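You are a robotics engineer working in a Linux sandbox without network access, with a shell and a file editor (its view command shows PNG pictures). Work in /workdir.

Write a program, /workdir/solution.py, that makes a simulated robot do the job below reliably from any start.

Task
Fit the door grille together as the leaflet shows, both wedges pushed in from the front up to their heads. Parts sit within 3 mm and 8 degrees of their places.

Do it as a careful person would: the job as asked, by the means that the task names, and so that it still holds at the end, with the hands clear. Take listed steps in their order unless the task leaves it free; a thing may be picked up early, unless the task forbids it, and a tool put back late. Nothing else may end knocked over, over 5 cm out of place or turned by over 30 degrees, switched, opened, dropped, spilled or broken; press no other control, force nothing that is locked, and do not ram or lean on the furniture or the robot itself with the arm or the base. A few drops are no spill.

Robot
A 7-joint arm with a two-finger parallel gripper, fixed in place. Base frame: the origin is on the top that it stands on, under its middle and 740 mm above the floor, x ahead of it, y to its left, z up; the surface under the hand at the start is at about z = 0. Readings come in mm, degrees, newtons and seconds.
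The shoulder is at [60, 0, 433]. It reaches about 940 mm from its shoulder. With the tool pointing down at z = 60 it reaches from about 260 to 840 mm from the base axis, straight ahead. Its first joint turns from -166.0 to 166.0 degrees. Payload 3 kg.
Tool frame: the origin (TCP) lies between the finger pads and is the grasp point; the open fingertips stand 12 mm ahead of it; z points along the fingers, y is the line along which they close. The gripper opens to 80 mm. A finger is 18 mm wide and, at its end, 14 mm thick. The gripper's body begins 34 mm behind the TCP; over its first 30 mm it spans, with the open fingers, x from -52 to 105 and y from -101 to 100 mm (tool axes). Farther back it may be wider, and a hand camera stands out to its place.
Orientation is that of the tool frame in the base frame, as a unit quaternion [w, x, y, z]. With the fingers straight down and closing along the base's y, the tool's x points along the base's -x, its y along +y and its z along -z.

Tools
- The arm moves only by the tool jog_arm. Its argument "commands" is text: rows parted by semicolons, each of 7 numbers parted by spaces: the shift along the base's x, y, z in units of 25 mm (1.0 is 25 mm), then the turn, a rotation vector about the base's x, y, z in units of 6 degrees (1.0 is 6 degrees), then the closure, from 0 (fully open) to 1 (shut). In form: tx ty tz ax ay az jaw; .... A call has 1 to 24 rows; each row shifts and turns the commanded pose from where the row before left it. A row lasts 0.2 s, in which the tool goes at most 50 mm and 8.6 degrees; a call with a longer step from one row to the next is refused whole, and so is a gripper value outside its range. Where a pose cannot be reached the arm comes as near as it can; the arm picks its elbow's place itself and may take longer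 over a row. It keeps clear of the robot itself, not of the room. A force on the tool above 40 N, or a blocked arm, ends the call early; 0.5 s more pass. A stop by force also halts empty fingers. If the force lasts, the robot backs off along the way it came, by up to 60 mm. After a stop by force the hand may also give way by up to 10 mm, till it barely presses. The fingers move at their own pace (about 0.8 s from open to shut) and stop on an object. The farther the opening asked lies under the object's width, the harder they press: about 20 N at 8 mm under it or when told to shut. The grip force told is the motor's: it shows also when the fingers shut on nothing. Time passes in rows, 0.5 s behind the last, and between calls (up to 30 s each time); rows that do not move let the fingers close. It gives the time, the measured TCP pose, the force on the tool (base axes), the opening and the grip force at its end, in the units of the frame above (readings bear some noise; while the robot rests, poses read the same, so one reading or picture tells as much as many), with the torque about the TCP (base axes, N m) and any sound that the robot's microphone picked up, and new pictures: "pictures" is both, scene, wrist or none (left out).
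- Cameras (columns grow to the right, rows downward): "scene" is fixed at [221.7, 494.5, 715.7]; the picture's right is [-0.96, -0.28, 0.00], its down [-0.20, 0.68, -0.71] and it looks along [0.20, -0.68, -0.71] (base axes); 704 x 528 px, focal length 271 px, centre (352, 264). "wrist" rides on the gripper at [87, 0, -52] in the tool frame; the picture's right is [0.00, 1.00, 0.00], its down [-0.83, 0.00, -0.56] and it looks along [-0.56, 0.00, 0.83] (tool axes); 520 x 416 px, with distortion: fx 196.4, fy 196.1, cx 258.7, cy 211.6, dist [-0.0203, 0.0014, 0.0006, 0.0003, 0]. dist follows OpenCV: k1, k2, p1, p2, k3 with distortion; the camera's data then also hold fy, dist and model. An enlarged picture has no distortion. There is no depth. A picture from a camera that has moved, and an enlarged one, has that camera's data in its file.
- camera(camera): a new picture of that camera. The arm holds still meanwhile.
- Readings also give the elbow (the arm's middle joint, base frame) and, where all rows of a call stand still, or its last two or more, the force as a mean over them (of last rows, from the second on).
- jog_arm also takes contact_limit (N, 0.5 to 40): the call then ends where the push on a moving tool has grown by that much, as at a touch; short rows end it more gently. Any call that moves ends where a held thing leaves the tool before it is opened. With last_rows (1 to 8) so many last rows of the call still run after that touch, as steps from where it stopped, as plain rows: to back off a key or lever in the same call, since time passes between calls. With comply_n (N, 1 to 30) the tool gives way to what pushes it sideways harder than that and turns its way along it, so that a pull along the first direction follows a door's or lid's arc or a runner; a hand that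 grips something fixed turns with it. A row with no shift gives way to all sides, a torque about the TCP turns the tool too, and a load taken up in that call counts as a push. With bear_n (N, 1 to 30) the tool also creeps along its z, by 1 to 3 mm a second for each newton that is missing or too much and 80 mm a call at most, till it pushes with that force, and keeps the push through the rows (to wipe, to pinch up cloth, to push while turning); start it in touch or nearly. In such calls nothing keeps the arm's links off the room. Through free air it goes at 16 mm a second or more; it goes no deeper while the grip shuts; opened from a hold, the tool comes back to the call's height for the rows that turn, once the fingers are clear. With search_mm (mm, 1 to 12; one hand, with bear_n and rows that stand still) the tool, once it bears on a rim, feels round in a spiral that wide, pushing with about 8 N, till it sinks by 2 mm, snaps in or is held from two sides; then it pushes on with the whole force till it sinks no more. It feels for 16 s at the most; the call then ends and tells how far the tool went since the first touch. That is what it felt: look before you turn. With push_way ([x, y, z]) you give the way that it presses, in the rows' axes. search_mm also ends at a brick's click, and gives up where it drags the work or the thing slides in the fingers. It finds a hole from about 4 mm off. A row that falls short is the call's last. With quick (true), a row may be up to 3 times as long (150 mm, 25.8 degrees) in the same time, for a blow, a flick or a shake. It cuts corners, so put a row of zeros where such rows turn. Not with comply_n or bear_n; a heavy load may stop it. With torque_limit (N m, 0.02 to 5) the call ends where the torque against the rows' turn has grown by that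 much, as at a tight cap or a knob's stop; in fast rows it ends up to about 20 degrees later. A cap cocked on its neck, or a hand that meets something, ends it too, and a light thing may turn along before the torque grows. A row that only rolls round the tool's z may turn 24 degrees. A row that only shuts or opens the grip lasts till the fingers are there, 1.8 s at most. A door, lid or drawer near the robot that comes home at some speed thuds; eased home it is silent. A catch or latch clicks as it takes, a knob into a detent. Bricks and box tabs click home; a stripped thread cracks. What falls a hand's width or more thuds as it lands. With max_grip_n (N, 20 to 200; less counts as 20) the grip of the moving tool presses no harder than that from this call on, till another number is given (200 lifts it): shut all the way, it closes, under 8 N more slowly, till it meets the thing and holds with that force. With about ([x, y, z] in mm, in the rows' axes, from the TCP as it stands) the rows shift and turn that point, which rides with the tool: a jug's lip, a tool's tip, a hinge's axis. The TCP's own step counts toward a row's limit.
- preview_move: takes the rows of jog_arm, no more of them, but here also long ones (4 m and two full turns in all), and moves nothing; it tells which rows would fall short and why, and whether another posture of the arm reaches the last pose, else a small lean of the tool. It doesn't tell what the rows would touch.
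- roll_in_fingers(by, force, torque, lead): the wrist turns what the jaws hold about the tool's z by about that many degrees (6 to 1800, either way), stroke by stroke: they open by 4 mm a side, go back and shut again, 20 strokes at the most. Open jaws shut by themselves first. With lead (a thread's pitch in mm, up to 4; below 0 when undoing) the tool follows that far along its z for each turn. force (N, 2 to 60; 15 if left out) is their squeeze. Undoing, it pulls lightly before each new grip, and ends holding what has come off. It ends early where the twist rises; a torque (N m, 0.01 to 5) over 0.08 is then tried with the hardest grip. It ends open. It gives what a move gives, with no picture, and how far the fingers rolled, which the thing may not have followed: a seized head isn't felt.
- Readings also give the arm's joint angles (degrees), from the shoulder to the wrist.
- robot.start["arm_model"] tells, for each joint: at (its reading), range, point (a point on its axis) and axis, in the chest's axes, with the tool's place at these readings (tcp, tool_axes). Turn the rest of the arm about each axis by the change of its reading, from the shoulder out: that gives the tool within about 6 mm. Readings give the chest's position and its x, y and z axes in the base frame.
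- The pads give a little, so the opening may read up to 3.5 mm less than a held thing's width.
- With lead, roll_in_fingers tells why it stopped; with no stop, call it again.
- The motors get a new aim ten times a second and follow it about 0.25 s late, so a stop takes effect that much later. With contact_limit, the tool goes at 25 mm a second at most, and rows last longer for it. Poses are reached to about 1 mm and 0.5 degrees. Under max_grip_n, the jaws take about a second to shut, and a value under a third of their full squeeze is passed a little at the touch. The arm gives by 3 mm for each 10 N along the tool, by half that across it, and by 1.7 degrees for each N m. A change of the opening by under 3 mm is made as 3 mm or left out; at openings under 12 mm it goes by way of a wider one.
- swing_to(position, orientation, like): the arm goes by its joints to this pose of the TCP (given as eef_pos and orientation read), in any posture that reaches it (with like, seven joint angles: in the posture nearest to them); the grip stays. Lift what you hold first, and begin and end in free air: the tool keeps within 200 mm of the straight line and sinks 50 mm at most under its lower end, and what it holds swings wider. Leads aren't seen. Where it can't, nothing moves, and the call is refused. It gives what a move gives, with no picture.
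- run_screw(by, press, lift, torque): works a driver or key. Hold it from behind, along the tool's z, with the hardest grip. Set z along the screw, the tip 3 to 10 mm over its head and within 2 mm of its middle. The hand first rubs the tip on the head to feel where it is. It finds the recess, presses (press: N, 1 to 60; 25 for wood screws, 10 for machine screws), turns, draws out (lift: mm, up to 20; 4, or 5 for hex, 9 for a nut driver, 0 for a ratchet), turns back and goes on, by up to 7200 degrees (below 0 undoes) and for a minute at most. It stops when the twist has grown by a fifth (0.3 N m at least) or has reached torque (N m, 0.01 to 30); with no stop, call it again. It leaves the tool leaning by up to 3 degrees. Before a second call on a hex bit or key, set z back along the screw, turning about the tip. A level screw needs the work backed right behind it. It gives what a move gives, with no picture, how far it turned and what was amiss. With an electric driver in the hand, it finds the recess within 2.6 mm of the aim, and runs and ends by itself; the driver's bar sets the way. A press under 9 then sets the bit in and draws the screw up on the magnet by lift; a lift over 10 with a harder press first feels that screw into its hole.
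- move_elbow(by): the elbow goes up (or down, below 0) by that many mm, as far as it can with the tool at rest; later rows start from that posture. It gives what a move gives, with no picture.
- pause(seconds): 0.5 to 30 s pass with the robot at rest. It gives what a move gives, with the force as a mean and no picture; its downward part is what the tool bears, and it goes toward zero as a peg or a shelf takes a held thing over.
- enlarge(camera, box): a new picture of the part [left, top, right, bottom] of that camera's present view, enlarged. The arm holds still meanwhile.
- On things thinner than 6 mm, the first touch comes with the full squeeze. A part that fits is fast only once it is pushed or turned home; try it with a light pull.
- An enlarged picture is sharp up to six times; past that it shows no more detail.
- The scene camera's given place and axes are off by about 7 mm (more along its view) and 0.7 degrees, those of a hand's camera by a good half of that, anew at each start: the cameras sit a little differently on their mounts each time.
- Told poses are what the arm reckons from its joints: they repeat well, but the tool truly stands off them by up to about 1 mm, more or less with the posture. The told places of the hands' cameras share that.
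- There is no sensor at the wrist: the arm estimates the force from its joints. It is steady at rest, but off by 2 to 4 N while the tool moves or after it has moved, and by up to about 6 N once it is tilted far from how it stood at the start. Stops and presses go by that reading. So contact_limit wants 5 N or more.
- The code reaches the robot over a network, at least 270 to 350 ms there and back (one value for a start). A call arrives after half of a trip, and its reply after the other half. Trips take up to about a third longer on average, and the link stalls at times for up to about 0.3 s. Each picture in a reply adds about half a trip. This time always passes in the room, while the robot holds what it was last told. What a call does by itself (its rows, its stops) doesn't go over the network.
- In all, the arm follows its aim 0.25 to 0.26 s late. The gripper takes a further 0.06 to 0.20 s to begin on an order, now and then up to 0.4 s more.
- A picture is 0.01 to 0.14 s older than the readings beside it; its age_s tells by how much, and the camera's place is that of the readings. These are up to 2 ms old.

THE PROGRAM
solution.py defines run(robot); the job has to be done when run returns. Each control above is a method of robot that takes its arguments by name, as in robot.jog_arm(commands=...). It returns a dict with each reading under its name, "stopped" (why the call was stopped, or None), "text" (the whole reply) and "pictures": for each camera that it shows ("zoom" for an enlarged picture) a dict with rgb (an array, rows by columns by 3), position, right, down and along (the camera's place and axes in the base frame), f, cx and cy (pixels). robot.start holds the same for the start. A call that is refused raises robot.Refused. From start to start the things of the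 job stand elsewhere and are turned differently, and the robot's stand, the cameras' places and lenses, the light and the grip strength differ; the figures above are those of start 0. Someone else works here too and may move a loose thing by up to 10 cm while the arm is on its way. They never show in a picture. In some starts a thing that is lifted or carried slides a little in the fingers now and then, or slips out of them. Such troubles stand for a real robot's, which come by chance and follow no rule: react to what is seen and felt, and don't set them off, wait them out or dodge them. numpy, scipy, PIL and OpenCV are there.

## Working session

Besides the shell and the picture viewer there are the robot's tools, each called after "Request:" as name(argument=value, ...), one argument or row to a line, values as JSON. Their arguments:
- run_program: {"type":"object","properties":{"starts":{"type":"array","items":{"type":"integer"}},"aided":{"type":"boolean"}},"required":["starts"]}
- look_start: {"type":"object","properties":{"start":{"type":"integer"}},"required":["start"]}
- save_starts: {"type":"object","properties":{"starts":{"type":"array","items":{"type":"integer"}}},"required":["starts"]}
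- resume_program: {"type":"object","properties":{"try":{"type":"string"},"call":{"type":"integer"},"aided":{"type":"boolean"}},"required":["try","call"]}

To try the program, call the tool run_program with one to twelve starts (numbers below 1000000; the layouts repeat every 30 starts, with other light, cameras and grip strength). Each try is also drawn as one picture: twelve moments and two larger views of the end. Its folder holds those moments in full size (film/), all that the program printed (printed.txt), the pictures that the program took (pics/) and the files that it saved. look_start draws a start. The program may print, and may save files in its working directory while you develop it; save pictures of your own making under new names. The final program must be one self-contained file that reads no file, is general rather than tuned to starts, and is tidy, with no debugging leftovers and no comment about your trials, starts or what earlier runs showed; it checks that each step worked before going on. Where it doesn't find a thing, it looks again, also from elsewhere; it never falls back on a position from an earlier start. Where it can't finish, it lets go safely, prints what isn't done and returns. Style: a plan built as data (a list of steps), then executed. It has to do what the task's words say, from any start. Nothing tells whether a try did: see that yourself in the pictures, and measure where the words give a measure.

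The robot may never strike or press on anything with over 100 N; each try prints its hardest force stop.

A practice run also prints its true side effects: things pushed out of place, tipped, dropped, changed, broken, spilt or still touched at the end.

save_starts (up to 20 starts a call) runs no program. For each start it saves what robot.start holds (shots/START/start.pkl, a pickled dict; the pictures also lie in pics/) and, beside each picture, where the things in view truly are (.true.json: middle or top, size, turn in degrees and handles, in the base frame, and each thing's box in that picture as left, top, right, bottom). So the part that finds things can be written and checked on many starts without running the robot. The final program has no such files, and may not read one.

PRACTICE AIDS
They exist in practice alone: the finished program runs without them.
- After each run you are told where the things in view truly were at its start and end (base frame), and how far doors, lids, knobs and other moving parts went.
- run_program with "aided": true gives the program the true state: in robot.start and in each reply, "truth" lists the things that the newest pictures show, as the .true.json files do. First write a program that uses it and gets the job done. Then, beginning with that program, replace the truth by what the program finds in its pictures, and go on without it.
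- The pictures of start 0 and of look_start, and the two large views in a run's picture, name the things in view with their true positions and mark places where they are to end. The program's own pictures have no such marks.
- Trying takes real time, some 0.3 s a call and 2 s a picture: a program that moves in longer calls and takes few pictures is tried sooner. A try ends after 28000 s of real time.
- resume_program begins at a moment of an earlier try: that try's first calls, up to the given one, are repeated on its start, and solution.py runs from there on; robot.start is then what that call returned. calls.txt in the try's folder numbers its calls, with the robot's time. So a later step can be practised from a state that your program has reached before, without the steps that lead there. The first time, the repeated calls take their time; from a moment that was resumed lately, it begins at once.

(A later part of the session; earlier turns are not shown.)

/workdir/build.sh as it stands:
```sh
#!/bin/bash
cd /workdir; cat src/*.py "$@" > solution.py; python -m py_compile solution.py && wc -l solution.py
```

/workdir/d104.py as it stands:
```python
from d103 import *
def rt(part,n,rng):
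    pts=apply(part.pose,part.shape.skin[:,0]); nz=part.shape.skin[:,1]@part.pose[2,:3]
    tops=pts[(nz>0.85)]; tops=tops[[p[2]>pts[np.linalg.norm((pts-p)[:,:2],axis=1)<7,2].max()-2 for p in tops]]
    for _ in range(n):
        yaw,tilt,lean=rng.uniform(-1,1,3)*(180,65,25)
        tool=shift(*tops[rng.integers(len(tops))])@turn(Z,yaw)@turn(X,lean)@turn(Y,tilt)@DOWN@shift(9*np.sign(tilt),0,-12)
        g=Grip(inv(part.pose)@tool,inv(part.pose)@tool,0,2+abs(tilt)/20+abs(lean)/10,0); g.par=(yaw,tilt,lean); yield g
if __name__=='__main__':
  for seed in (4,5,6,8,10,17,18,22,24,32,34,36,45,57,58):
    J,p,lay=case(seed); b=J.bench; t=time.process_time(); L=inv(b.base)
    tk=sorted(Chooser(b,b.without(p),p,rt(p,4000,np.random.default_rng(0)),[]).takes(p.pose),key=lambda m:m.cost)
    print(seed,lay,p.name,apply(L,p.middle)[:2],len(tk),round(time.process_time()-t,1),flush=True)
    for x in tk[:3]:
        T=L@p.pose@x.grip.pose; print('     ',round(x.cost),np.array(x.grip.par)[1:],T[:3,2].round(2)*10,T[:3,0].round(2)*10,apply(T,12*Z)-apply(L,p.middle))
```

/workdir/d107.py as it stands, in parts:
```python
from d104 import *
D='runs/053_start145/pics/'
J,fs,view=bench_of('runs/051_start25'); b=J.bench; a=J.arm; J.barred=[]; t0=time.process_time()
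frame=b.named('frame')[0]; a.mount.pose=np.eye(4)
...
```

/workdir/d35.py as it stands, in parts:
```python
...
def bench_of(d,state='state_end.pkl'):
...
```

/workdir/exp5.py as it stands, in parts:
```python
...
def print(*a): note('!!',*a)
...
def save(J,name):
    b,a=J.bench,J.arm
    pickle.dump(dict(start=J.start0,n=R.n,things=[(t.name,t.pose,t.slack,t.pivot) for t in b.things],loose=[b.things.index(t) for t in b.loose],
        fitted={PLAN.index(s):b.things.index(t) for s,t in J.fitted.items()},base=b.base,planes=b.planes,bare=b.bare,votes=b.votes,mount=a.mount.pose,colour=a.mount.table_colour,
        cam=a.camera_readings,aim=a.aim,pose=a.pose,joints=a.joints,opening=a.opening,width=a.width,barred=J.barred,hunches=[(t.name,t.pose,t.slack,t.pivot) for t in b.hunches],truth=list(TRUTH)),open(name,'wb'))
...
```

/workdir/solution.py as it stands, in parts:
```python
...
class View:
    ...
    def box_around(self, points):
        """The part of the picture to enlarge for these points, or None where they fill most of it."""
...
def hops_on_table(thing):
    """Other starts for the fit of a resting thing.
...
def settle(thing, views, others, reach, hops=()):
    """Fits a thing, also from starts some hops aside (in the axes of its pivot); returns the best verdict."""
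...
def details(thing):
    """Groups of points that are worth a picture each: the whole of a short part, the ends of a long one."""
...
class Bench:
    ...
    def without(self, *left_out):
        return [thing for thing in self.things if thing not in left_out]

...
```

View /workdir/pics/t.png

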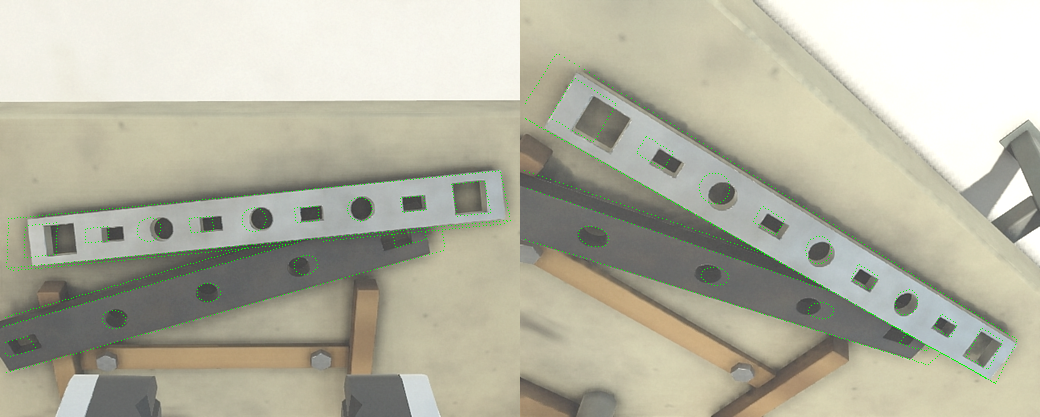

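```bash
cd /workdir && export OMP_NUM_THREADS=1 OPENBLAS_NUM_THREADS=1 && cat > d108.py <<'E'
from d104 import *
import warnings; warnings.simplefilter('error')
D='runs/053_start145/pics/'
J,fs,view=bench_of('runs/051_start25'); b=J.bench
for ns in ((182,183),(198,),(89,90)):
    vs=[view(glob.glob(D+f'{n:03d}_*.png')[0],36) for n in ns]
    for v in vs: v.scenery=list(b.things)
    print([round(float(settle(replace(p),vs,b.without(p),4,hops_on_table(p))),2) for p in b.loose])
w=view(D+'198_wrist.png'); print([w.box_around(pts) for p in b.loose for pts in details(p)])
E
timeout 100 python d108.py; ./build.sh && cp solution.py final_v3.py && cp -r src src_bak19 && diff final_v2.py solution.py; awk 'length>120' solution.py | wc -l; md5sum solution.py
```

```text
[0.0, 0.08, 0.0, 0.0, 0.0, 0.0, 0.0, 0.0, 0.0, 0.0, 0.0, 0.0, 0.0, 0.0]
[0.0, 0.16, 0.0, 0.0, 0.0, 0.0, 0.0, 0.0, 0.0, 0.09, 0.0, 0.0, 0.0, 0.0]
[0.0, 0.0, 0.0, 0.0, 0.0, 0.0, 0.0, 0.0, 0.0, 0.0, 0.0, 0.59, 0.56, 0.56]
[[0, 0, 87, 69], [0, 213, 165, 345], [0, 0, 220, 176], [76, 203, 232, 328], [0, 136, 187, 286], [0, 0, 87, 69], [0, 0, 87, 69], [69, 294, 213, 409], [46, 316, 171, 416], [0, 86, 195, 242], [93, 318, 216, 416], [11, 292, 155, 407], None, [0, 347, 87, 416], [0, 325, 111, 415], [0, 347, 87, 416], [0, 308, 116, 400], [0, 347, 87, 416], [0, 283, 127, 384]]
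2452 solution.py
1293a1294,1298
> def crowds(other, part):
>     """Whether a thing lies so near a part that it may be in the hand's way."""
>     return np.linalg.norm((other.cloud - part.middle)[:, :2], axis=1).min() < 160
> 
> 
1611a1617,1622
>     def doubt_around(self, part):
>         """Makes sure anew of the loose parts round one that the fingers could not get at, for they may have moved."""
>         self.examined.clear()
>         for other in [other for other in self.loose if other is not part and crowds(other, part)]:
>             self.confirm(other)
> 
1794,1798d1804
< def crowds(other, part):
<     """Whether a thing lies so near a part that it may be in the hand's way."""
<     return np.linalg.norm((other.cloud - part.middle)[:, :2], axis=1).min() < 160
< 
< 
2130d2135
<                 self.bench.examined.clear()
2131a2137
>                 self.bench.doubt_around(part)
2137d2142
<             self.bench.examined.clear()
2138a2144
>             self.bench.doubt_around(part)
0
566305bb0fc2335bec0b64fa4b5c25f4  solution.py
Exception ignored in: <_io.FileIO name='runs/051_start25/state_end.pkl' mode='rb' closefd=True>
Traceback (most recent call last):
  File "/workdir/d35.py", line 4, in bench_of
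    W=pickle.load(open(f'{d}/{state}','rb')); m=Mount((1,)*6,W['mount'],W['colour']); cam=untwist(np.median(W['cam'],0))
ResourceWarning: unclosed file <_io.BufferedReader name='runs/051_start25/state_end.pkl'>
Exception ignored in: <_io.FileIO name='runs/053_start145/pics/182_zoom.json' mode='rb' closefd=True>
Traceback (most recent call last):
  File "/workdir/ortho.py", line 3, in load
    j=json.load(open(f[:-4]+'.json')); j['rgb']=cv2.imread(f)[:,:,::-1].copy(); return j
ResourceWarning: unclosed file <_io.TextIOWrapper name='runs/053_start145/pics/182_zoom.json' mode='r' encoding='UTF-8'>
Exception ignored in: <_io.FileIO name='runs/053_start145/pics/183_zoom.json' mode='rb' closefd=True>
Traceback (most recent call last):
  File "/workdir/ortho.py", line 3, in load
    j=json.load(open(f[:-4]+'.json')); j['rgb']=cv2.imread(f)[:,:,::-1].copy(); return j
ResourceWarning: unclosed file <_io.TextIOWrapper name='runs/053_start145/pics/183_zoom.json' mode='r' encoding='UTF-8'>
Exception ignored in: <_io.FileIO name='runs/053_start145/pics/198_wrist.json' mode='rb' closefd=True>
Traceback (most recent call last):
  File "/workdir/ortho.py", line 3, in load
    j=json.load(open(f[:-4]+'.json')); j['rgb']=cv2.imread(f)[:,:,::-1].copy(); return j
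ResourceWarning: unclosed file <_io.TextIOWrapper name='runs/053_start145/pics/198_wrist.json' mode='r' encoding='UTF-8'>
Exception ignored in: <_io.FileIO name='runs/053_start145/pics/089_zoom.json' mode='rb' closefd=True>
Traceback (most recent call last):
  File "/workdir/ortho.py", line 3, in load
    j=json.load(open(f[:-4]+'.json')); j['rgb']=cv2.imread(f)[:,:,::-1].copy(); return j
ResourceWarning: unclosed file <_io.TextIOWrapper name='runs/053_start145/pics/089_zoom.json' mode='r' encoding='UTF-8'>
Exception ignored in: <_io.FileIO name='runs/053_start145/pics/090_zoom.json' mode='rb' closefd=True>
Traceback (most recent call last):
  File "/workdir/ortho.py", line 3, in load
    j=json.load(open(f[:-4]+'.json')); j['rgb']=cv2.imread(f)[:,:,::-1].copy(); return j
ResourceWarning: unclosed file <_io.TextIOWrapper name='runs/053_start145/pics/090_zoom.json' mode='r' encoding='UTF-8'>
Exception ignored in: <_io.FileIO name='runs/053_start145/pics/198_wrist.json' mode='rb' closefd=True>
Traceback (most recent call last):
  File "/workdir/ortho.py", line 3, in load
    j=json.load(open(f[:-4]+'.json')); j['rgb']=cv2.imread(f)[:,:,::-1].copy(); return j
ResourceWarning: unclosed file <_io.TextIOWrapper name='runs/053_start145/pics/198_wrist.json' mode='r' encoding='UTF-8'>
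```

Request:
run_program(
  starts=[145,153,159,165,170,171,177],
)

```text
start 145: the program ran to its end; ended at 1340 s after 830 calls; force stops 1, the hardest at 40 N; side effects: none; picture: runs/054_start145/film.png
truly, at the start (base frame, mm): twisted picket middle [513.0, -640.0, 95.0], turned 135.0 degrees; ball finial middle [278.0, -486.0, 21.0], turned -3.0 degrees; beaded picket middle [435.0, -562.0, 95.0], turned 135.0 degrees; bud finial middle [343.0, -355.0, 22.0], turned 46.0 degrees; twisted picket middle [474.0, -601.0, 95.0], turned 135.0 degrees; ball finial middle [206.0, -398.0, 21.0], turned 37.0 degrees; copper ring middle [608.0, -509.0, 29.0], turned 135.0 degrees; copper ring middle [566.0, -552.0, 29.0], turned 135.0 degrees; copper ring middle [552.0, -453.0, 29.0], turned 135.0 degrees; copper ring middle [509.0, -495.0, 29.0], turned 135.0 degrees; slotted rail middle [375.0, -325.0, 16.0], turned 135.0 degrees; cap rail middle [408.0, -257.0, 16.0], turned 135.0 degrees; brass wedge middle [268.0, -60.0, 10.0], turned 130.0 degrees; brass wedge middle [166.0, -168.0, 10.0], turned 119.0 degrees
truly, at the end (base frame, mm): twisted picket middle [258.0, -336.0, 99.0], turned 135.0 degrees; ball finial middle [278.0, -486.0, 21.0], turned -3.0 degrees; beaded picket middle [293.0, -371.0, 99.0], turned 136.0 degrees; bud finial middle [343.0, -355.0, 22.0], turned 46.0 degrees; twisted picket middle [329.0, -406.0, 99.0], turned 135.0 degrees; ball finial middle [206.0, -398.0, 21.0], turned 37.0 degrees; copper ring middle [608.0, -509.0, 29.0], turned 135.0 degrees; copper ring middle [566.0, -552.0, 29.0], turned 135.0 degrees; copper ring middle [552.0, -453.0, 29.0], turned 135.0 degrees; copper ring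 middle [509.0, -495.0, 29.0], turned 135.0 degrees; slotted rail middle [533.0, -265.0, 4.0], turned 133.0 degrees; brass wedge middle [268.0, -60.0, 10.0], turned 130.0 degrees; brass wedge middle [166.0, -168.0, 10.0], turned 119.0 degrees
left twisted picket: it did not stay where it was set down
slotted rail: it is no longer where it was
slotted rail: it did not go into its seat
slotted rail: it did not go into its seat
slotted rail: it did not go into its seat
slotted rail: it is no longer where it was
slotted rail: it did not go into its seat
slotted rail: it did not go into its seat
slotted rail: it did not go into its seat
Stopped: the slotted rail could not be fitted
Not fitted: slotted rail, first ring, second ring, third ring, fourth ring, cap rail, left wedge, right wedge, left ball finial, right ball finial, bud finial.

start 153: the program ran to its end; ended at 928 s after 450 calls; force stops 0; side effects: none; picture: runs/054_start153/film.png
truly, at the start (base frame, mm): twisted picket middle [10.0, -815.0, 95.0], turned 90.0 degrees; ball finial middle [96.0, -269.0, 21.0], turned 143.0 degrees; beaded picket middle [10.0, -705.0, 95.0], turned 90.0 degrees; bud finial middle [-10.0, -392.0, 22.0], turned 40.0 degrees; twisted picket middle [10.0, -760.0, 95.0], turned 90.0 degrees; ball finial middle [-22.0, -296.0, 21.0], turned -168.0 degrees; copper ring middle [170.0, -790.0, 29.0], turned 90.0 degrees; copper ring middle [110.0, -790.0, 29.0], turned 90.0 degrees; copper ring middle [170.0, -710.0, 29.0], turned 90.0 degrees; copper ring middle [110.0, -710.0, 29.0], turned 90.0 degrees; slotted rail middle [128.0, -447.0, 16.0], turned 88.0 degrees; cap rail middle [207.0, -470.0, 16.0], turned 90.0 degrees; brass wedge middle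 [222.0, -220.0, 10.0], turned 99.0 degrees; brass wedge middle [236.0, -271.0, 10.0], turned 59.0 degrees; leaflet middle [-242.0, -528.0, 133.0], turned 97.0 degrees
truly, at the end (base frame, mm): twisted picket middle [45.0, -420.0, 99.0], turned 90.0 degrees; ball finial middle [43.0, -420.0, 190.0], turned 158.0 degrees; beaded picket middle [44.0, -470.0, 99.0], turned 89.0 degrees; bud finial middle [43.0, -469.0, 191.0], turned 24.0 degrees; twisted picket middle [45.0, -520.0, 99.0], turned 90.0 degrees; ball finial middle [44.0, -520.0, 190.0], turned 162.0 degrees; copper ring middle [45.0, -446.0, 137.0], turned 90.0 degrees; copper ring middle [45.0, -395.0, 137.0], turned -90.0 degrees; copper ring middle [44.0, -545.0, 137.0], turned 90.0 degrees; copper ring middle [45.0, -496.0, 137.0], turned 90.0 degrees; slotted rail middle [45.0, -471.0, 118.0], turned 90.0 degrees; cap rail middle [44.0, -470.0, 165.0], turned 90.0 degrees; brass wedge middle [44.0, -572.0, 179.0], turned 90.0 degrees; brass wedge middle [44.0, -368.0, 179.0], turned 90.0 degrees
The grille is together.

start 159: the program ran to its end; ended at 942 s after 443 calls; force stops 1, the hardest at 40 N; side effects: none; picture: runs/054_start159/film.png
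truly, at the start (base frame, mm): twisted picket middle [513.0, -640.0, 95.0], turned 135.0 degrees; ball finial middle [423.0, -154.0, 21.0], turned -145.0 degrees; beaded picket middle [435.0, -562.0, 95.0], turned 135.0 degrees; bud finial middle [277.0, -67.0, 22.0], turned -84.0 degrees; twisted picket middle [474.0, -601.0, 95.0], turned 135.0 degrees; ball finial middle [50.0, -277.0, 21.0], turned -30.0 degrees; copper ring middle [608.0, -509.0, 29.0], turned 135.0 degrees; copper ring middle [566.0, -551.0, 29.0], turned 135.0 degrees; copper ring middle [552.0, -452.0, 29.0], turned 135.0 degrees; copper ring middle [509.0, -495.0, 29.0], turned 135.0 degrees; slotted rail middle [353.0, -338.0, 10.0], turned 134.0 degrees; cap rail middle [408.0, -257.0, 16.0], turned 135.0 degrees; brass wedge middle [355.0, -127.0, 10.0], turned -12.0 degrees; brass wedge middle [207.0, -169.0, 10.0], turned 112.0 degrees
truly, at the end (base frame, mm): twisted picket middle [258.0, -336.0, 99.0], turned 135.0 degrees; ball finial middle [328.0, -407.0, 190.0], turned -148.0 degrees; beaded picket middle [294.0, -371.0, 99.0], turned 136.0 degrees; bud finial middle [294.0, -371.0, 191.0], turned -85.0 degrees; twisted picket middle [329.0, -406.0, 99.0], turned 135.0 degrees; ball finial middle [259.0, -336.0, 190.0], turned -30.0 degrees; copper ring middle [240.0, -318.0, 137.0], turned 135.0 degrees; copper ring middle [310.0, -389.0, 137.0], turned 135.0 degrees; copper ring middle [275.0, -353.0, 137.0], turned 135.0 degrees; copper ring middle [346.0, -424.0, 137.0], turned 136.0 degrees; slotted rail middle [293.0, -371.0, 118.0], turned 135.0 degrees; cap rail middle [294.0, -372.0, 165.0], turned 135.0 degrees; brass wedge middle [221.0, -300.0, 179.0], turned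 135.0 degrees; brass wedge middle [366.0, -444.0, 179.0], turned 135.0 degrees; leaflet middle [21.0, -487.0, 133.0], turned 130.0 degrees
left twisted picket: it did not come up
left ball finial: it is no longer where it was
The grille is together.

start 165: the program ran to its end; ended at 916 s after 467 calls; force stops 0; side effects: none; picture: runs/054_start165/film.png
truly, at the start (base frame, mm): twisted picket middle [815.0, 10.0, 95.0], turned 180.0 degrees; ball finial middle [232.0, -86.0, 21.0], turned -44.0 degrees; beaded picket middle [705.0, 10.0, 95.0], turned -180.0 degrees; bud finial middle [489.0, -74.0, 22.0], turned -44.0 degrees; twisted picket middle [760.0, 10.0, 95.0], turned 180.0 degrees; ball finial middle [379.0, -61.0, 21.0], turned -36.0 degrees; copper ring middle [790.0, 170.0, 29.0], turned 180.0 degrees; copper ring middle [790.0, 110.0, 29.0], turned 180.0 degrees; copper ring middle [710.0, 170.0, 29.0], turned 180.0 degrees; copper ring middle [710.0, 110.0, 29.0], turned 180.0 degrees; slotted rail middle [399.0, 126.0, 15.0], turned -176.0 degrees; cap rail middle [470.0, 207.0, 16.0], turned 180.0 degrees; brass wedge middle [237.0, 252.0, 10.0], turned 143.0 degrees; brass wedge middle [218.0, 159.0, 10.0], turned 162.0 degrees
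truly, at the end (base frame, mm): twisted picket middle [520.0, 45.0, 99.0], turned -179.0 degrees; ball finial middle [420.0, 44.0, 190.0], turned -24.0 degrees; beaded picket middle [470.0, 45.0, 99.0], turned -179.0 degrees; bud finial middle [471.0, 45.0, 191.0], turned 32.0 degrees; twisted picket middle [420.0, 45.0, 99.0], turned -180.0 degrees; ball finial middle [519.0, 44.0, 190.0], turned -36.0 degrees; copper ring middle [395.0, 45.0, 137.0], turned -180.0 degrees; copper ring middle [496.0, 45.0, 137.0], turned 180.0 degrees; copper ring middle [546.0, 45.0, 137.0], turned -180.0 degrees; copper ring middle [446.0, 45.0, 137.0], turned 180.0 degrees; slotted rail middle [470.0, 45.0, 118.0], turned -180.0 degrees; cap rail middle [470.0, 45.0, 165.0], turned 180.0 degrees; brass wedge middle [572.0, 44.0, 179.0], turned -180.0 degrees; brass wedge middle [368.0, 44.0, 179.0], turned 180.0 degrees; leaflet middle [579.0, -205.0, 133.0], turned -178.0 degrees
left ball finial: there is no free way
left ball finial: it is no longer where it was
The grille is together.

start 170: the program ran to its end; ended at 1152 s after 546 calls; force stops 0; side effects: none; picture: runs/054_start170/film.png
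truly, at the start (base frame, mm): twisted picket middle [815.0, 10.0, 95.0], turned 180.0 degrees; ball finial middle [482.0, -94.0, 21.0], turned -148.0 degrees; beaded picket middle [705.0, 10.0, 95.0], turned -180.0 degrees; bud finial middle [340.0, 295.0, 22.0], turned 9.0 degrees; twisted picket middle [760.0, 10.0, 95.0], turned 180.0 degrees; ball finial middle [209.0, 63.0, 21.0], turned -146.0 degrees; copper ring middle [790.0, 170.0, 29.0], turned 180.0 degrees; copper ring middle [790.0, 110.0, 29.0], turned 180.0 degrees; copper ring middle [710.0, 170.0, 29.0], turned 180.0 degrees; copper ring middle [710.0, 110.0, 29.0], turned 180.0 degrees; slotted rail middle [486.0, 147.0, 16.0], turned 177.0 degrees; cap rail middle [470.0, 207.0, 16.0], turned 180.0 degrees; brass wedge middle [306.0, 211.0, 10.0], turned 59.0 degrees; brass wedge middle [284.0, 58.0, 10.0], turned 155.0 degrees; leaflet middle [496.0, -242.0, 133.0], turned -174.0 degrees
truly, at the end (base frame, mm): twisted picket middle [520.0, 45.0, 99.0], turned -179.0 degrees; ball finial middle [520.0, 45.0, 190.0], turned -148.0 degrees; beaded picket middle [470.0, 45.0, 99.0], turned -179.0 degrees; bud finial middle [469.0, 45.0, 191.0], turned 3.0 degrees; twisted picket middle [420.0, 45.0, 99.0], turned 180.0 degrees; ball finial middle [422.0, 46.0, 190.0], turned -132.0 degrees; copper ring middle [545.0, 46.0, 137.0], turned 180.0 degrees; copper ring middle [495.0, 45.0, 137.0], turned 180.0 degrees; copper ring middle [445.0, 45.0, 137.0], turned 180.0 degrees; copper ring middle [395.0, 45.0, 137.0], turned 180.0 degrees; slotted rail middle [470.0, 46.0, 118.0], turned 0.0 degrees; cap rail middle [470.0, 45.0, 165.0], turned 180.0 degrees; brass wedge middle [572.0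, 44.0, 179.0], turned -180.0 degrees; brass wedge middle [368.0, 44.0, 179.0], turned -180.0 degrees; leaflet middle [496.0, -242.0, 133.0], turned -174.0 degrees
slotted rail: the fingers met something
slotted rail: it is no longer where it was
slotted rail: the fingers met something
slotted rail: it is no longer where it was
fourth ring: it has left the fingers
cap rail: it has left the fingers
right wedge: the fingers met something
The grille is together.

start 171: the program ran to its end; ended at 1330 s after 550 calls; force stops 0; side effects: finial on the floor; picture: runs/054_start171/film.png
truly, at the start (base frame, mm): twisted picket middle [569.0, 583.0, 95.0], turned -135.0 degrees; ball finial middle [236.0, 366.0, 21.0], turned 159.0 degrees; beaded picket middle [492.0, 505.0, 95.0], turned -135.0 degrees; bud finial middle [330.0, 299.0, 22.0], turned 61.0 degrees; twisted picket middle [530.0, 544.0, 95.0], turned -135.0 degrees; ball finial middle [311.0, 135.0, 21.0], turned -135.0 degrees; copper ring middle [439.0, 679.0, 29.0], turned -135.0 degrees; copper ring middle [481.0, 636.0, 29.0], turned -135.0 degrees; copper ring middle [382.0, 622.0, 29.0], turned -135.0 degrees; copper ring middle [424.0, 580.0, 29.0], turned -135.0 degrees; slotted rail middle [231.0, 433.0, 16.0], turned -135.0 degrees; cap rail middle [186.0, 479.0, 16.0], turned -135.0 degrees; brass wedge middle [117.0, 282.0, 10.0], turned -139.0 degrees; brass wedge middle [53.0, 237.0, 10.0], turned -112.0 degrees
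truly, at the end (base frame, mm): twisted picket middle [266.0, 329.0, 99.0], turned -135.0 degrees; ball finial middle [267.0, 328.0, 190.0], turned 174.0 degrees; beaded picket middle [301.0, 364.0, 99.0], turned -135.0 degrees; bud finial middle [-439.0, 836.0, -730.0], turned 70.0 degrees; twisted picket middle [336.0, 400.0, 99.0], turned -134.0 degrees; ball finial middle [336.0, 401.0, 190.0], turned -106.0 degrees; slotted rail middle [300.0, 364.0, 118.0], turned -135.0 degrees; cap rail middle [301.0, 364.0, 165.0], turned -135.0 degrees; brass wedge middle [373.0, 436.0, 179.0], turned -135.0 degrees; brass wedge middle [229.0, 292.0, 179.0], turned -135.0 degrees; leaflet middle [552.0, 280.0, 133.0], turned -126.0 degrees; chain middle [838.0, 498.0, 25.0], turned -126.0 degrees
bud finial: it has left the fingers
bud finial: it is not to be found
bud finial: it is not to be found
Stopped: the bud finial could not be fitted
Not fitted: bud finial.

start 177: the program ran to its end; ended at 906 s after 449 calls; force stops 0; side effects: none; picture: runs/054_start177/film.png
truly, at the start (base frame, mm): twisted picket middle [815.0, 10.0, 95.0], turned 180.0 degrees; ball finial middle [507.0, 93.0, 21.0], turned -112.0 degrees; beaded picket middle [705.0, 10.0, 95.0], turned -180.0 degrees; bud finial middle [388.0, -43.0, 22.0], turned 71.0 degrees; twisted picket middle [760.0, 10.0, 95.0], turned 180.0 degrees; ball finial middle [300.0, 273.0, 21.0], turned 19.0 degrees; copper ring middle [790.0, 170.0, 29.0], turned 180.0 degrees; copper ring middle [790.0, 110.0, 29.0], turned 180.0 degrees; copper ring middle [710.0, 170.0, 29.0], turned 180.0 degrees; copper ring middle [710.0, 110.0, 29.0], turned 180.0 degrees; slotted rail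 middle [489.0, 143.0, 16.0], turned -176.0 degrees; cap rail middle [470.0, 207.0, 16.0], turned 180.0 degrees; brass wedge middle [280.0, 206.0, 10.0], turned 60.0 degrees; brass wedge middle [221.0, 262.0, 10.0], turned 156.0 degrees; leaflet middle [404.0, -241.0, 133.0], turned -174.0 degrees
truly, at the end (base frame, mm): twisted picket middle [420.0, 45.0, 99.0], turned -176.0 degrees; ball finial middle [421.0, 45.0, 190.0], turned -113.0 degrees; beaded picket middle [470.0, 45.0, 99.0], turned -179.0 degrees; bud finial middle [470.0, 46.0, 191.0], turned 27.0 degrees; twisted picket middle [520.0, 45.0, 99.0], turned -180.0 degrees; ball finial middle [520.0, 45.0, 190.0], turned 20.0 degrees; copper ring middle [395.0, 45.0, 137.0], turned -180.0 degrees; copper ring middle [544.0, 45.0, 137.0], turned 180.0 degrees; copper ring middle [445.0, 45.0, 137.0], turned 180.0 degrees; copper ring middle [495.0, 45.0, 137.0], turned 180.0 degrees; slotted rail middle [470.0, 45.0, 118.0], turned -180.0 degrees; cap rail middle [471.0, 45.0, 165.0], turned 180.0 degrees; brass wedge middle [572.0, 44.0, 179.0], turned -180.0 degrees; brass wedge middle [368.0, 44.0, 179.0], turned -180.0 degrees; leaflet middle [404.0, -241.0, 133.0], turned -174.0 degrees
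right twisted picket: the right twisted picket is not in its seat
The grille is together.
```

```bash
cd /workdir && md5sum solution.py final_v3.py && python - <<'E'
from PIL import Image,ImageDraw
import glob,os
fs=sorted(glob.glob('/workdir/runs/054_start145/pics/*.png'),key=lambda f:int(os.path.basename(f).split('_')[0]))
fs=[f for f in fs if int(os.path.basename(f).split('_')[0])>62]
print(len(fs))
sub=fs[:12]+fs[44:68]
w,h=312,250
M=Image.new('RGB',(6*w,((len(sub)+5)//6)*h))
for i,f in enumerate(sub):
    m=Image.open(f).resize((w,h)); ImageDraw.Draw(m).text((4,4),os.path.basename(f)[:3],fill=(255,255,0)); M.paste(m,(i%6*w,i//6*h))
M.save('/workdir/m145_2.png')
E
```

```text
566305bb0fc2335bec0b64fa4b5c25f4  solution.py
566305bb0fc2335bec0b64fa4b5c25f4  final_v3.py
366
```

Request:
run_program(
  starts=[181,187,194,202],
)

```text
start 181: the program ran to its end; ended at 841 s after 420 calls; force stops 0; side effects: none; picture: runs/055_start181/film.png
truly, at the start (base frame, mm): twisted picket middle [815.0, 10.0, 95.0], turned 180.0 degrees; ball finial middle [235.0, -68.0, 21.0], turned 138.0 degrees; beaded picket middle [705.0, 10.0, 95.0], turned 180.0 degrees; bud finial middle [524.0, -90.0, 22.0], turned 32.0 degrees; twisted picket middle [760.0, 10.0, 95.0], turned 180.0 degrees; ball finial middle [366.0, -68.0, 21.0], turned -97.0 degrees; copper ring middle [790.0, 170.0, 29.0], turned 180.0 degrees; copper ring middle [790.0, 110.0, 29.0], turned 180.0 degrees; copper ring middle [710.0, 170.0, 29.0], turned 180.0 degrees; copper ring middle [710.0, 110.0, 29.0], turned 180.0 degrees; slotted rail middle [447.0, 146.0, 16.0], turned 175.0 degrees; cap rail middle [470.0, 207.0, 16.0], turned 180.0 degrees; brass wedge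 middle [281.0, 209.0, 10.0], turned 151.0 degrees; brass wedge middle [276.0, 60.0, 10.0], turned 164.0 degrees; leaflet middle [444.0, -260.0, 133.0], turned 178.0 degrees
truly, at the end (base frame, mm): twisted picket middle [420.0, 45.0, 99.0], turned 180.0 degrees; ball finial middle [521.0, 45.0, 190.0], turned 138.0 degrees; beaded picket middle [470.0, 45.0, 99.0], turned -179.0 degrees; bud finial middle [470.0, 44.0, 191.0], turned 77.0 degrees; twisted picket middle [520.0, 45.0, 99.0], turned -179.0 degrees; ball finial middle [420.0, 46.0, 190.0], turned -122.0 degrees; copper ring middle [495.0, 45.0, 137.0], turned 180.0 degrees; copper ring middle [394.0, 45.0, 137.0], turned -180.0 degrees; copper ring middle [445.0, 44.0, 137.0], turned -180.0 degrees; copper ring middle [545.0, 45.0, 137.0], turned -180.0 degrees; slotted rail middle [470.0, 45.0, 118.0], turned -180.0 degrees; cap rail middle [470.0, 45.0, 165.0], turned -180.0 degrees; brass wedge middle [572.0, 44.0, 179.0], turned 180.0 degrees; brass wedge middle [368.0, 44.0, 179.0], turned -180.0 degrees; leaflet middle [444.0, -260.0, 133.0], turned 178.0 degrees
fourth ring: it is no longer where it was
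left ball finial: it is no longer where it was
The grille is together.

start 187: the program ran to its end; ended at 1010 s after 480 calls; force stops 0; side effects: none; picture: runs/055_start187/film.png
truly, at the start (base frame, mm): twisted picket middle [815.0, 10.0, 95.0], turned 180.0 degrees; ball finial middle [469.0, -10.0, 21.0], turned -39.0 degrees; beaded picket middle [705.0, 10.0, 95.0], turned -180.0 degrees; bud finial middle [274.0, 19.0, 22.0], turned -63.0 degrees; twisted picket middle [760.0, 10.0, 95.0], turned 180.0 degrees; ball finial middle [176.0, 7.0, 21.0], turned 178.0 degrees; copper ring middle [790.0, 170.0, 29.0], turned 180.0 degrees; copper ring middle [790.0, 110.0, 29.0], turned 180.0 degrees; copper ring middle [710.0, 170.0, 29.0], turned 180.0 degrees; copper ring middle [710.0, 110.0, 29.0], turned 180.0 degrees; slotted rail middle [414.0, 117.0, 11.0], turned -179.0 degrees; cap rail middle [470.0, 207.0, 16.0], turned 180.0 degrees; brass wedge middle [309.0, 203.0, 10.0], turned 148.0 degrees; brass wedge middle [199.0, 196.0, 10.0], turned -174.0 degrees
truly, at the end (base frame, mm): twisted picket middle [420.0, 45.0, 99.0], turned 180.0 degrees; ball finial middle [520.0, 44.0, 190.0], turned -144.0 degrees; beaded picket middle [470.0, 45.0, 99.0], turned -179.0 degrees; bud finial middle [471.0, 45.0, 191.0], turned -63.0 degrees; twisted picket middle [520.0, 45.0, 99.0], turned -179.0 degrees; ball finial middle [421.0, 44.0, 190.0], turned -166.0 degrees; copper ring middle [444.0, 45.0, 137.0], turned 180.0 degrees; copper ring middle [394.0, 45.0, 137.0], turned -180.0 degrees; copper ring middle [494.0, 45.0, 137.0], turned -180.0 degrees; copper ring middle [544.0, 45.0, 137.0], turned -180.0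 degrees; slotted rail middle [470.0, 45.0, 118.0], turned 0.0 degrees; cap rail middle [470.0, 45.0, 165.0], turned -180.0 degrees; brass wedge middle [572.0, 44.0, 179.0], turned 180.0 degrees; brass wedge middle [368.0, 44.0, 179.0], turned -180.0 degrees; leaflet middle [585.0, -186.0, 133.0], turned 175.0 degrees
right ball finial: the fingers did not close on it
right ball finial: the fingers met something
right ball finial: the arm does not reach it that way
The grille is together.

start 194: the program ran to its end; ended at 1174 s after 552 calls; force stops 0; side effects: none; picture: runs/055_start194/film.png
truly, at the start (base frame, mm): twisted picket middle [640.0, 513.0, 95.0], turned -135.0 degrees; ball finial middle [372.0, 219.0, 21.0], turned -3.0 degrees; beaded picket middle [562.0, 435.0, 95.0], turned -135.0 degrees; bud finial middle [334.0, 135.0, 22.0], turned -62.0 degrees; twisted picket middle [601.0, 474.0, 95.0], turned -135.0 degrees; ball finial middle [210.0, 102.0, 21.0], turned 85.0 degrees; copper ring middle [509.0, 608.0, 29.0], turned -135.0 degrees; copper ring middle [552.0, 566.0, 29.0], turned -135.0 degrees; copper ring middle [453.0, 551.0, 29.0], turned -135.0 degrees; copper ring middle [495.0, 509.0, 29.0], turned -135.0 degrees; slotted rail middle [294.0, 341.0, 16.0], turned -131.0 degrees; cap rail middle [257.0, 408.0, 16.0], turned -135.0 degrees; brass wedge middle [119.0, 278.0, 10.0], turned -171.0 degrees; brass wedge middle [167.0, 146.0, 10.0], turned -98.0 degrees; leaflet middle [580.0, 67.0, 133.0], turned -134.0 degrees
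truly, at the end (base frame, mm): twisted picket middle [336.0, 258.0, 99.0], turned -135.0 degrees; ball finial middle [336.0, 258.0, 190.0], turned 72.0 degrees; beaded picket middle [371.0, 293.0, 99.0], turned -134.0 degrees; bud finial middle [371.0, 293.0, 191.0], turned -76.0 degrees; twisted picket middle [407.0, 328.0, 99.0], turned -134.0 degrees; ball finial middle [407.0, 328.0, 190.0], turned 95.0 degrees; copper ring middle [424.0, 346.0, 137.0], turned -135.0 degrees; copper ring middle [388.0, 311.0, 137.0], turned -135.0 degrees; copper ring middle [353.0, 275.0, 137.0], turned -135.0 degrees; copper ring middle [318.0, 240.0, 137.0], turned -136.0 degrees; slotted rail middle [371.0, 293.0, 118.0], turned 45.0 degrees; cap rail middle [371.0, 294.0, 165.0], turned -135.0 degrees; brass wedge middle [444.0, 365.0, 179.0], turned -135.0 degrees; brass wedge middle [300.0, 221.0, 179.0], turned -135.0 degrees; leaflet middle [580.0, 67.0, 133.0], turned -134.0 degrees
left twisted picket: it is no longer where it was
cap rail: it has left the fingers
left wedge: it has left the fingers
The grille is together.

start 202: the program ran to its end; ended at 901 s after 439 calls; force stops 0; side effects: none; picture: runs/055_start202/film.png
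truly, at the start (base frame, mm): twisted picket middle [10.0, -815.0, 95.0], turned 90.0 degrees; ball finial middle [-119.0, -215.0, 21.0], turned 124.0 degrees; beaded picket middle [10.0, -705.0, 95.0], turned 90.0 degrees; bud finial middle [267.0, -269.0, 22.0], turned 59.0 degrees; twisted picket middle [10.0, -760.0, 95.0], turned 90.0 degrees; ball finial middle [87.0, -255.0, 21.0], turned -160.0 degrees; copper ring middle [170.0, -790.0, 29.0], turned 90.0 degrees; copper ring middle [110.0, -790.0, 29.0], turned 90.0 degrees; copper ring middle [170.0, -710.0, 29.0], turned 90.0 degrees; copper ring middle [110.0, -710.0, 29.0], turned 90.0 degrees; slotted rail middle [131.0, -455.0, 16.0], turned 87.0 degrees; cap rail middle [207.0, -470.0, 16.0], turned 90.0 degrees; brass wedge middle [135.0, -216.0, 10.0], turned 86.0 degrees; brass wedge middle [252.0, -170.0, 10.0], turned 130.0 degrees
truly, at the end (base frame, mm): twisted picket middle [45.0, -420.0, 99.0], turned 90.0 degrees; ball finial middle [45.0, -421.0, 190.0], turned 124.0 degrees; beaded picket middle [45.0, -470.0, 99.0], turned 86.0 degrees; bud finial middle [45.0, -470.0, 191.0], turned 52.0 degrees; twisted picket middle [45.0, -520.0, 99.0], turned 90.0 degrees; ball finial middle [45.0, -521.0, 190.0], turned -160.0 degrees; copper ring middle [44.0, -545.0, 137.0], turned 90.0 degrees; copper ring middle [45.0, -494.0, 137.0], turned 90.0 degrees; copper ring middle [45.0, -444.0, 137.0], turned 90.0 degrees; copper ring middle [45.0, -394.0, 137.0], turned 90.0 degrees; slotted rail middle [45.0, -469.0, 118.0], turned 90.0 degrees; cap rail middle [45.0, -471.0, 165.0], turned 90.0 degrees; brass wedge middle [44.0, -368.0, 179.0], turned 90.0 degrees; brass wedge middle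 [44.0, -572.0, 179.0], turned 90.0 degrees; leaflet middle [-184.0, -543.0, 133.0], turned 71.0 degrees
beaded picket: it has left the fingers
third ring: it has left the fingers
The grille is together.
```

View /workdir/m145_2.png

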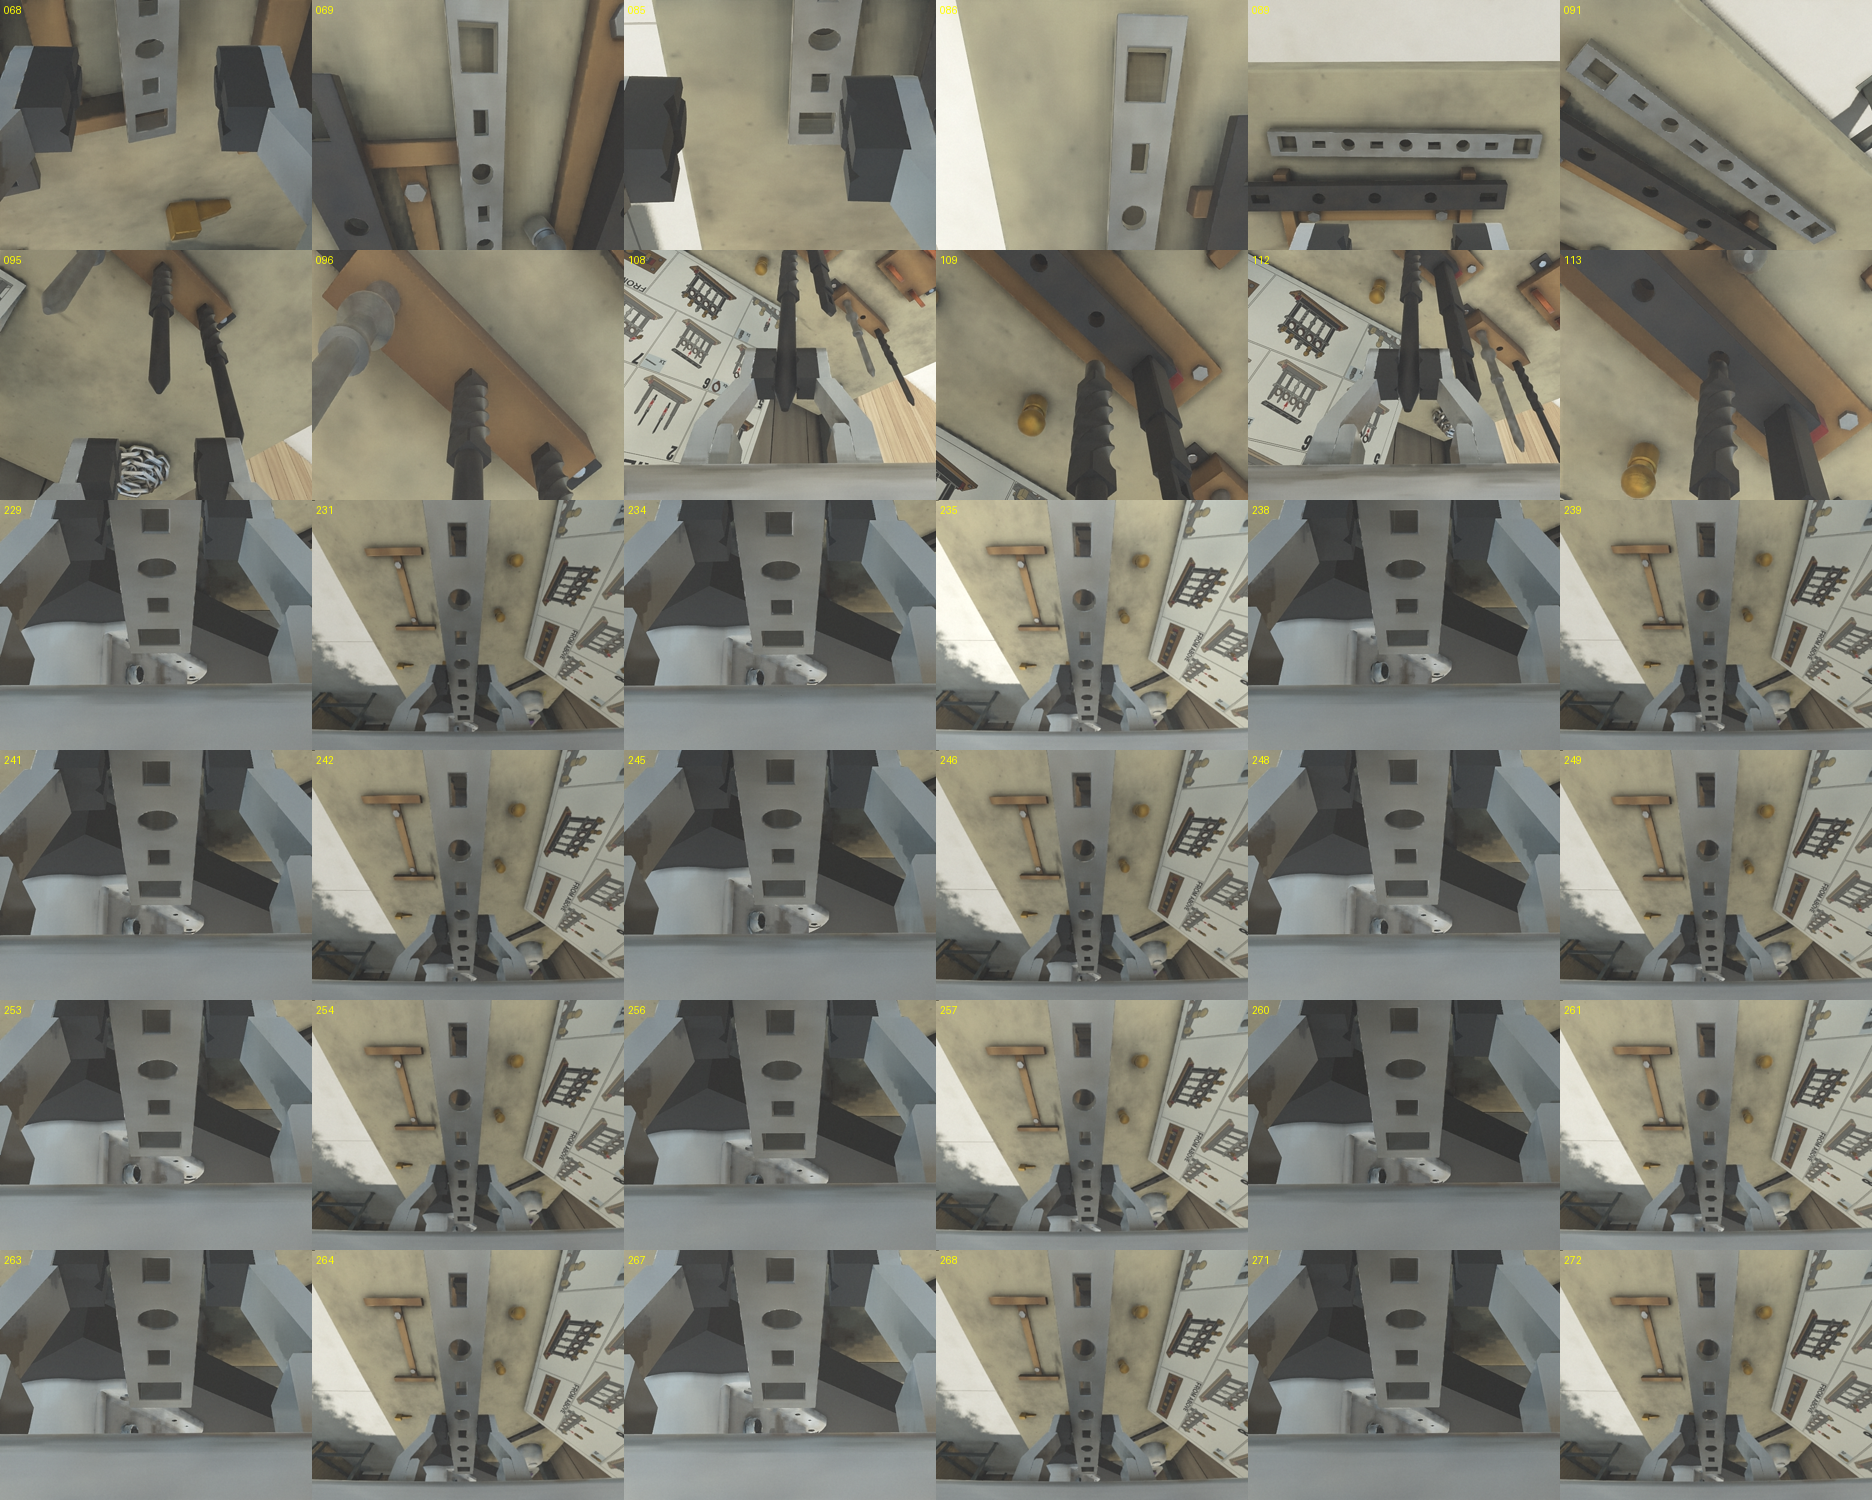

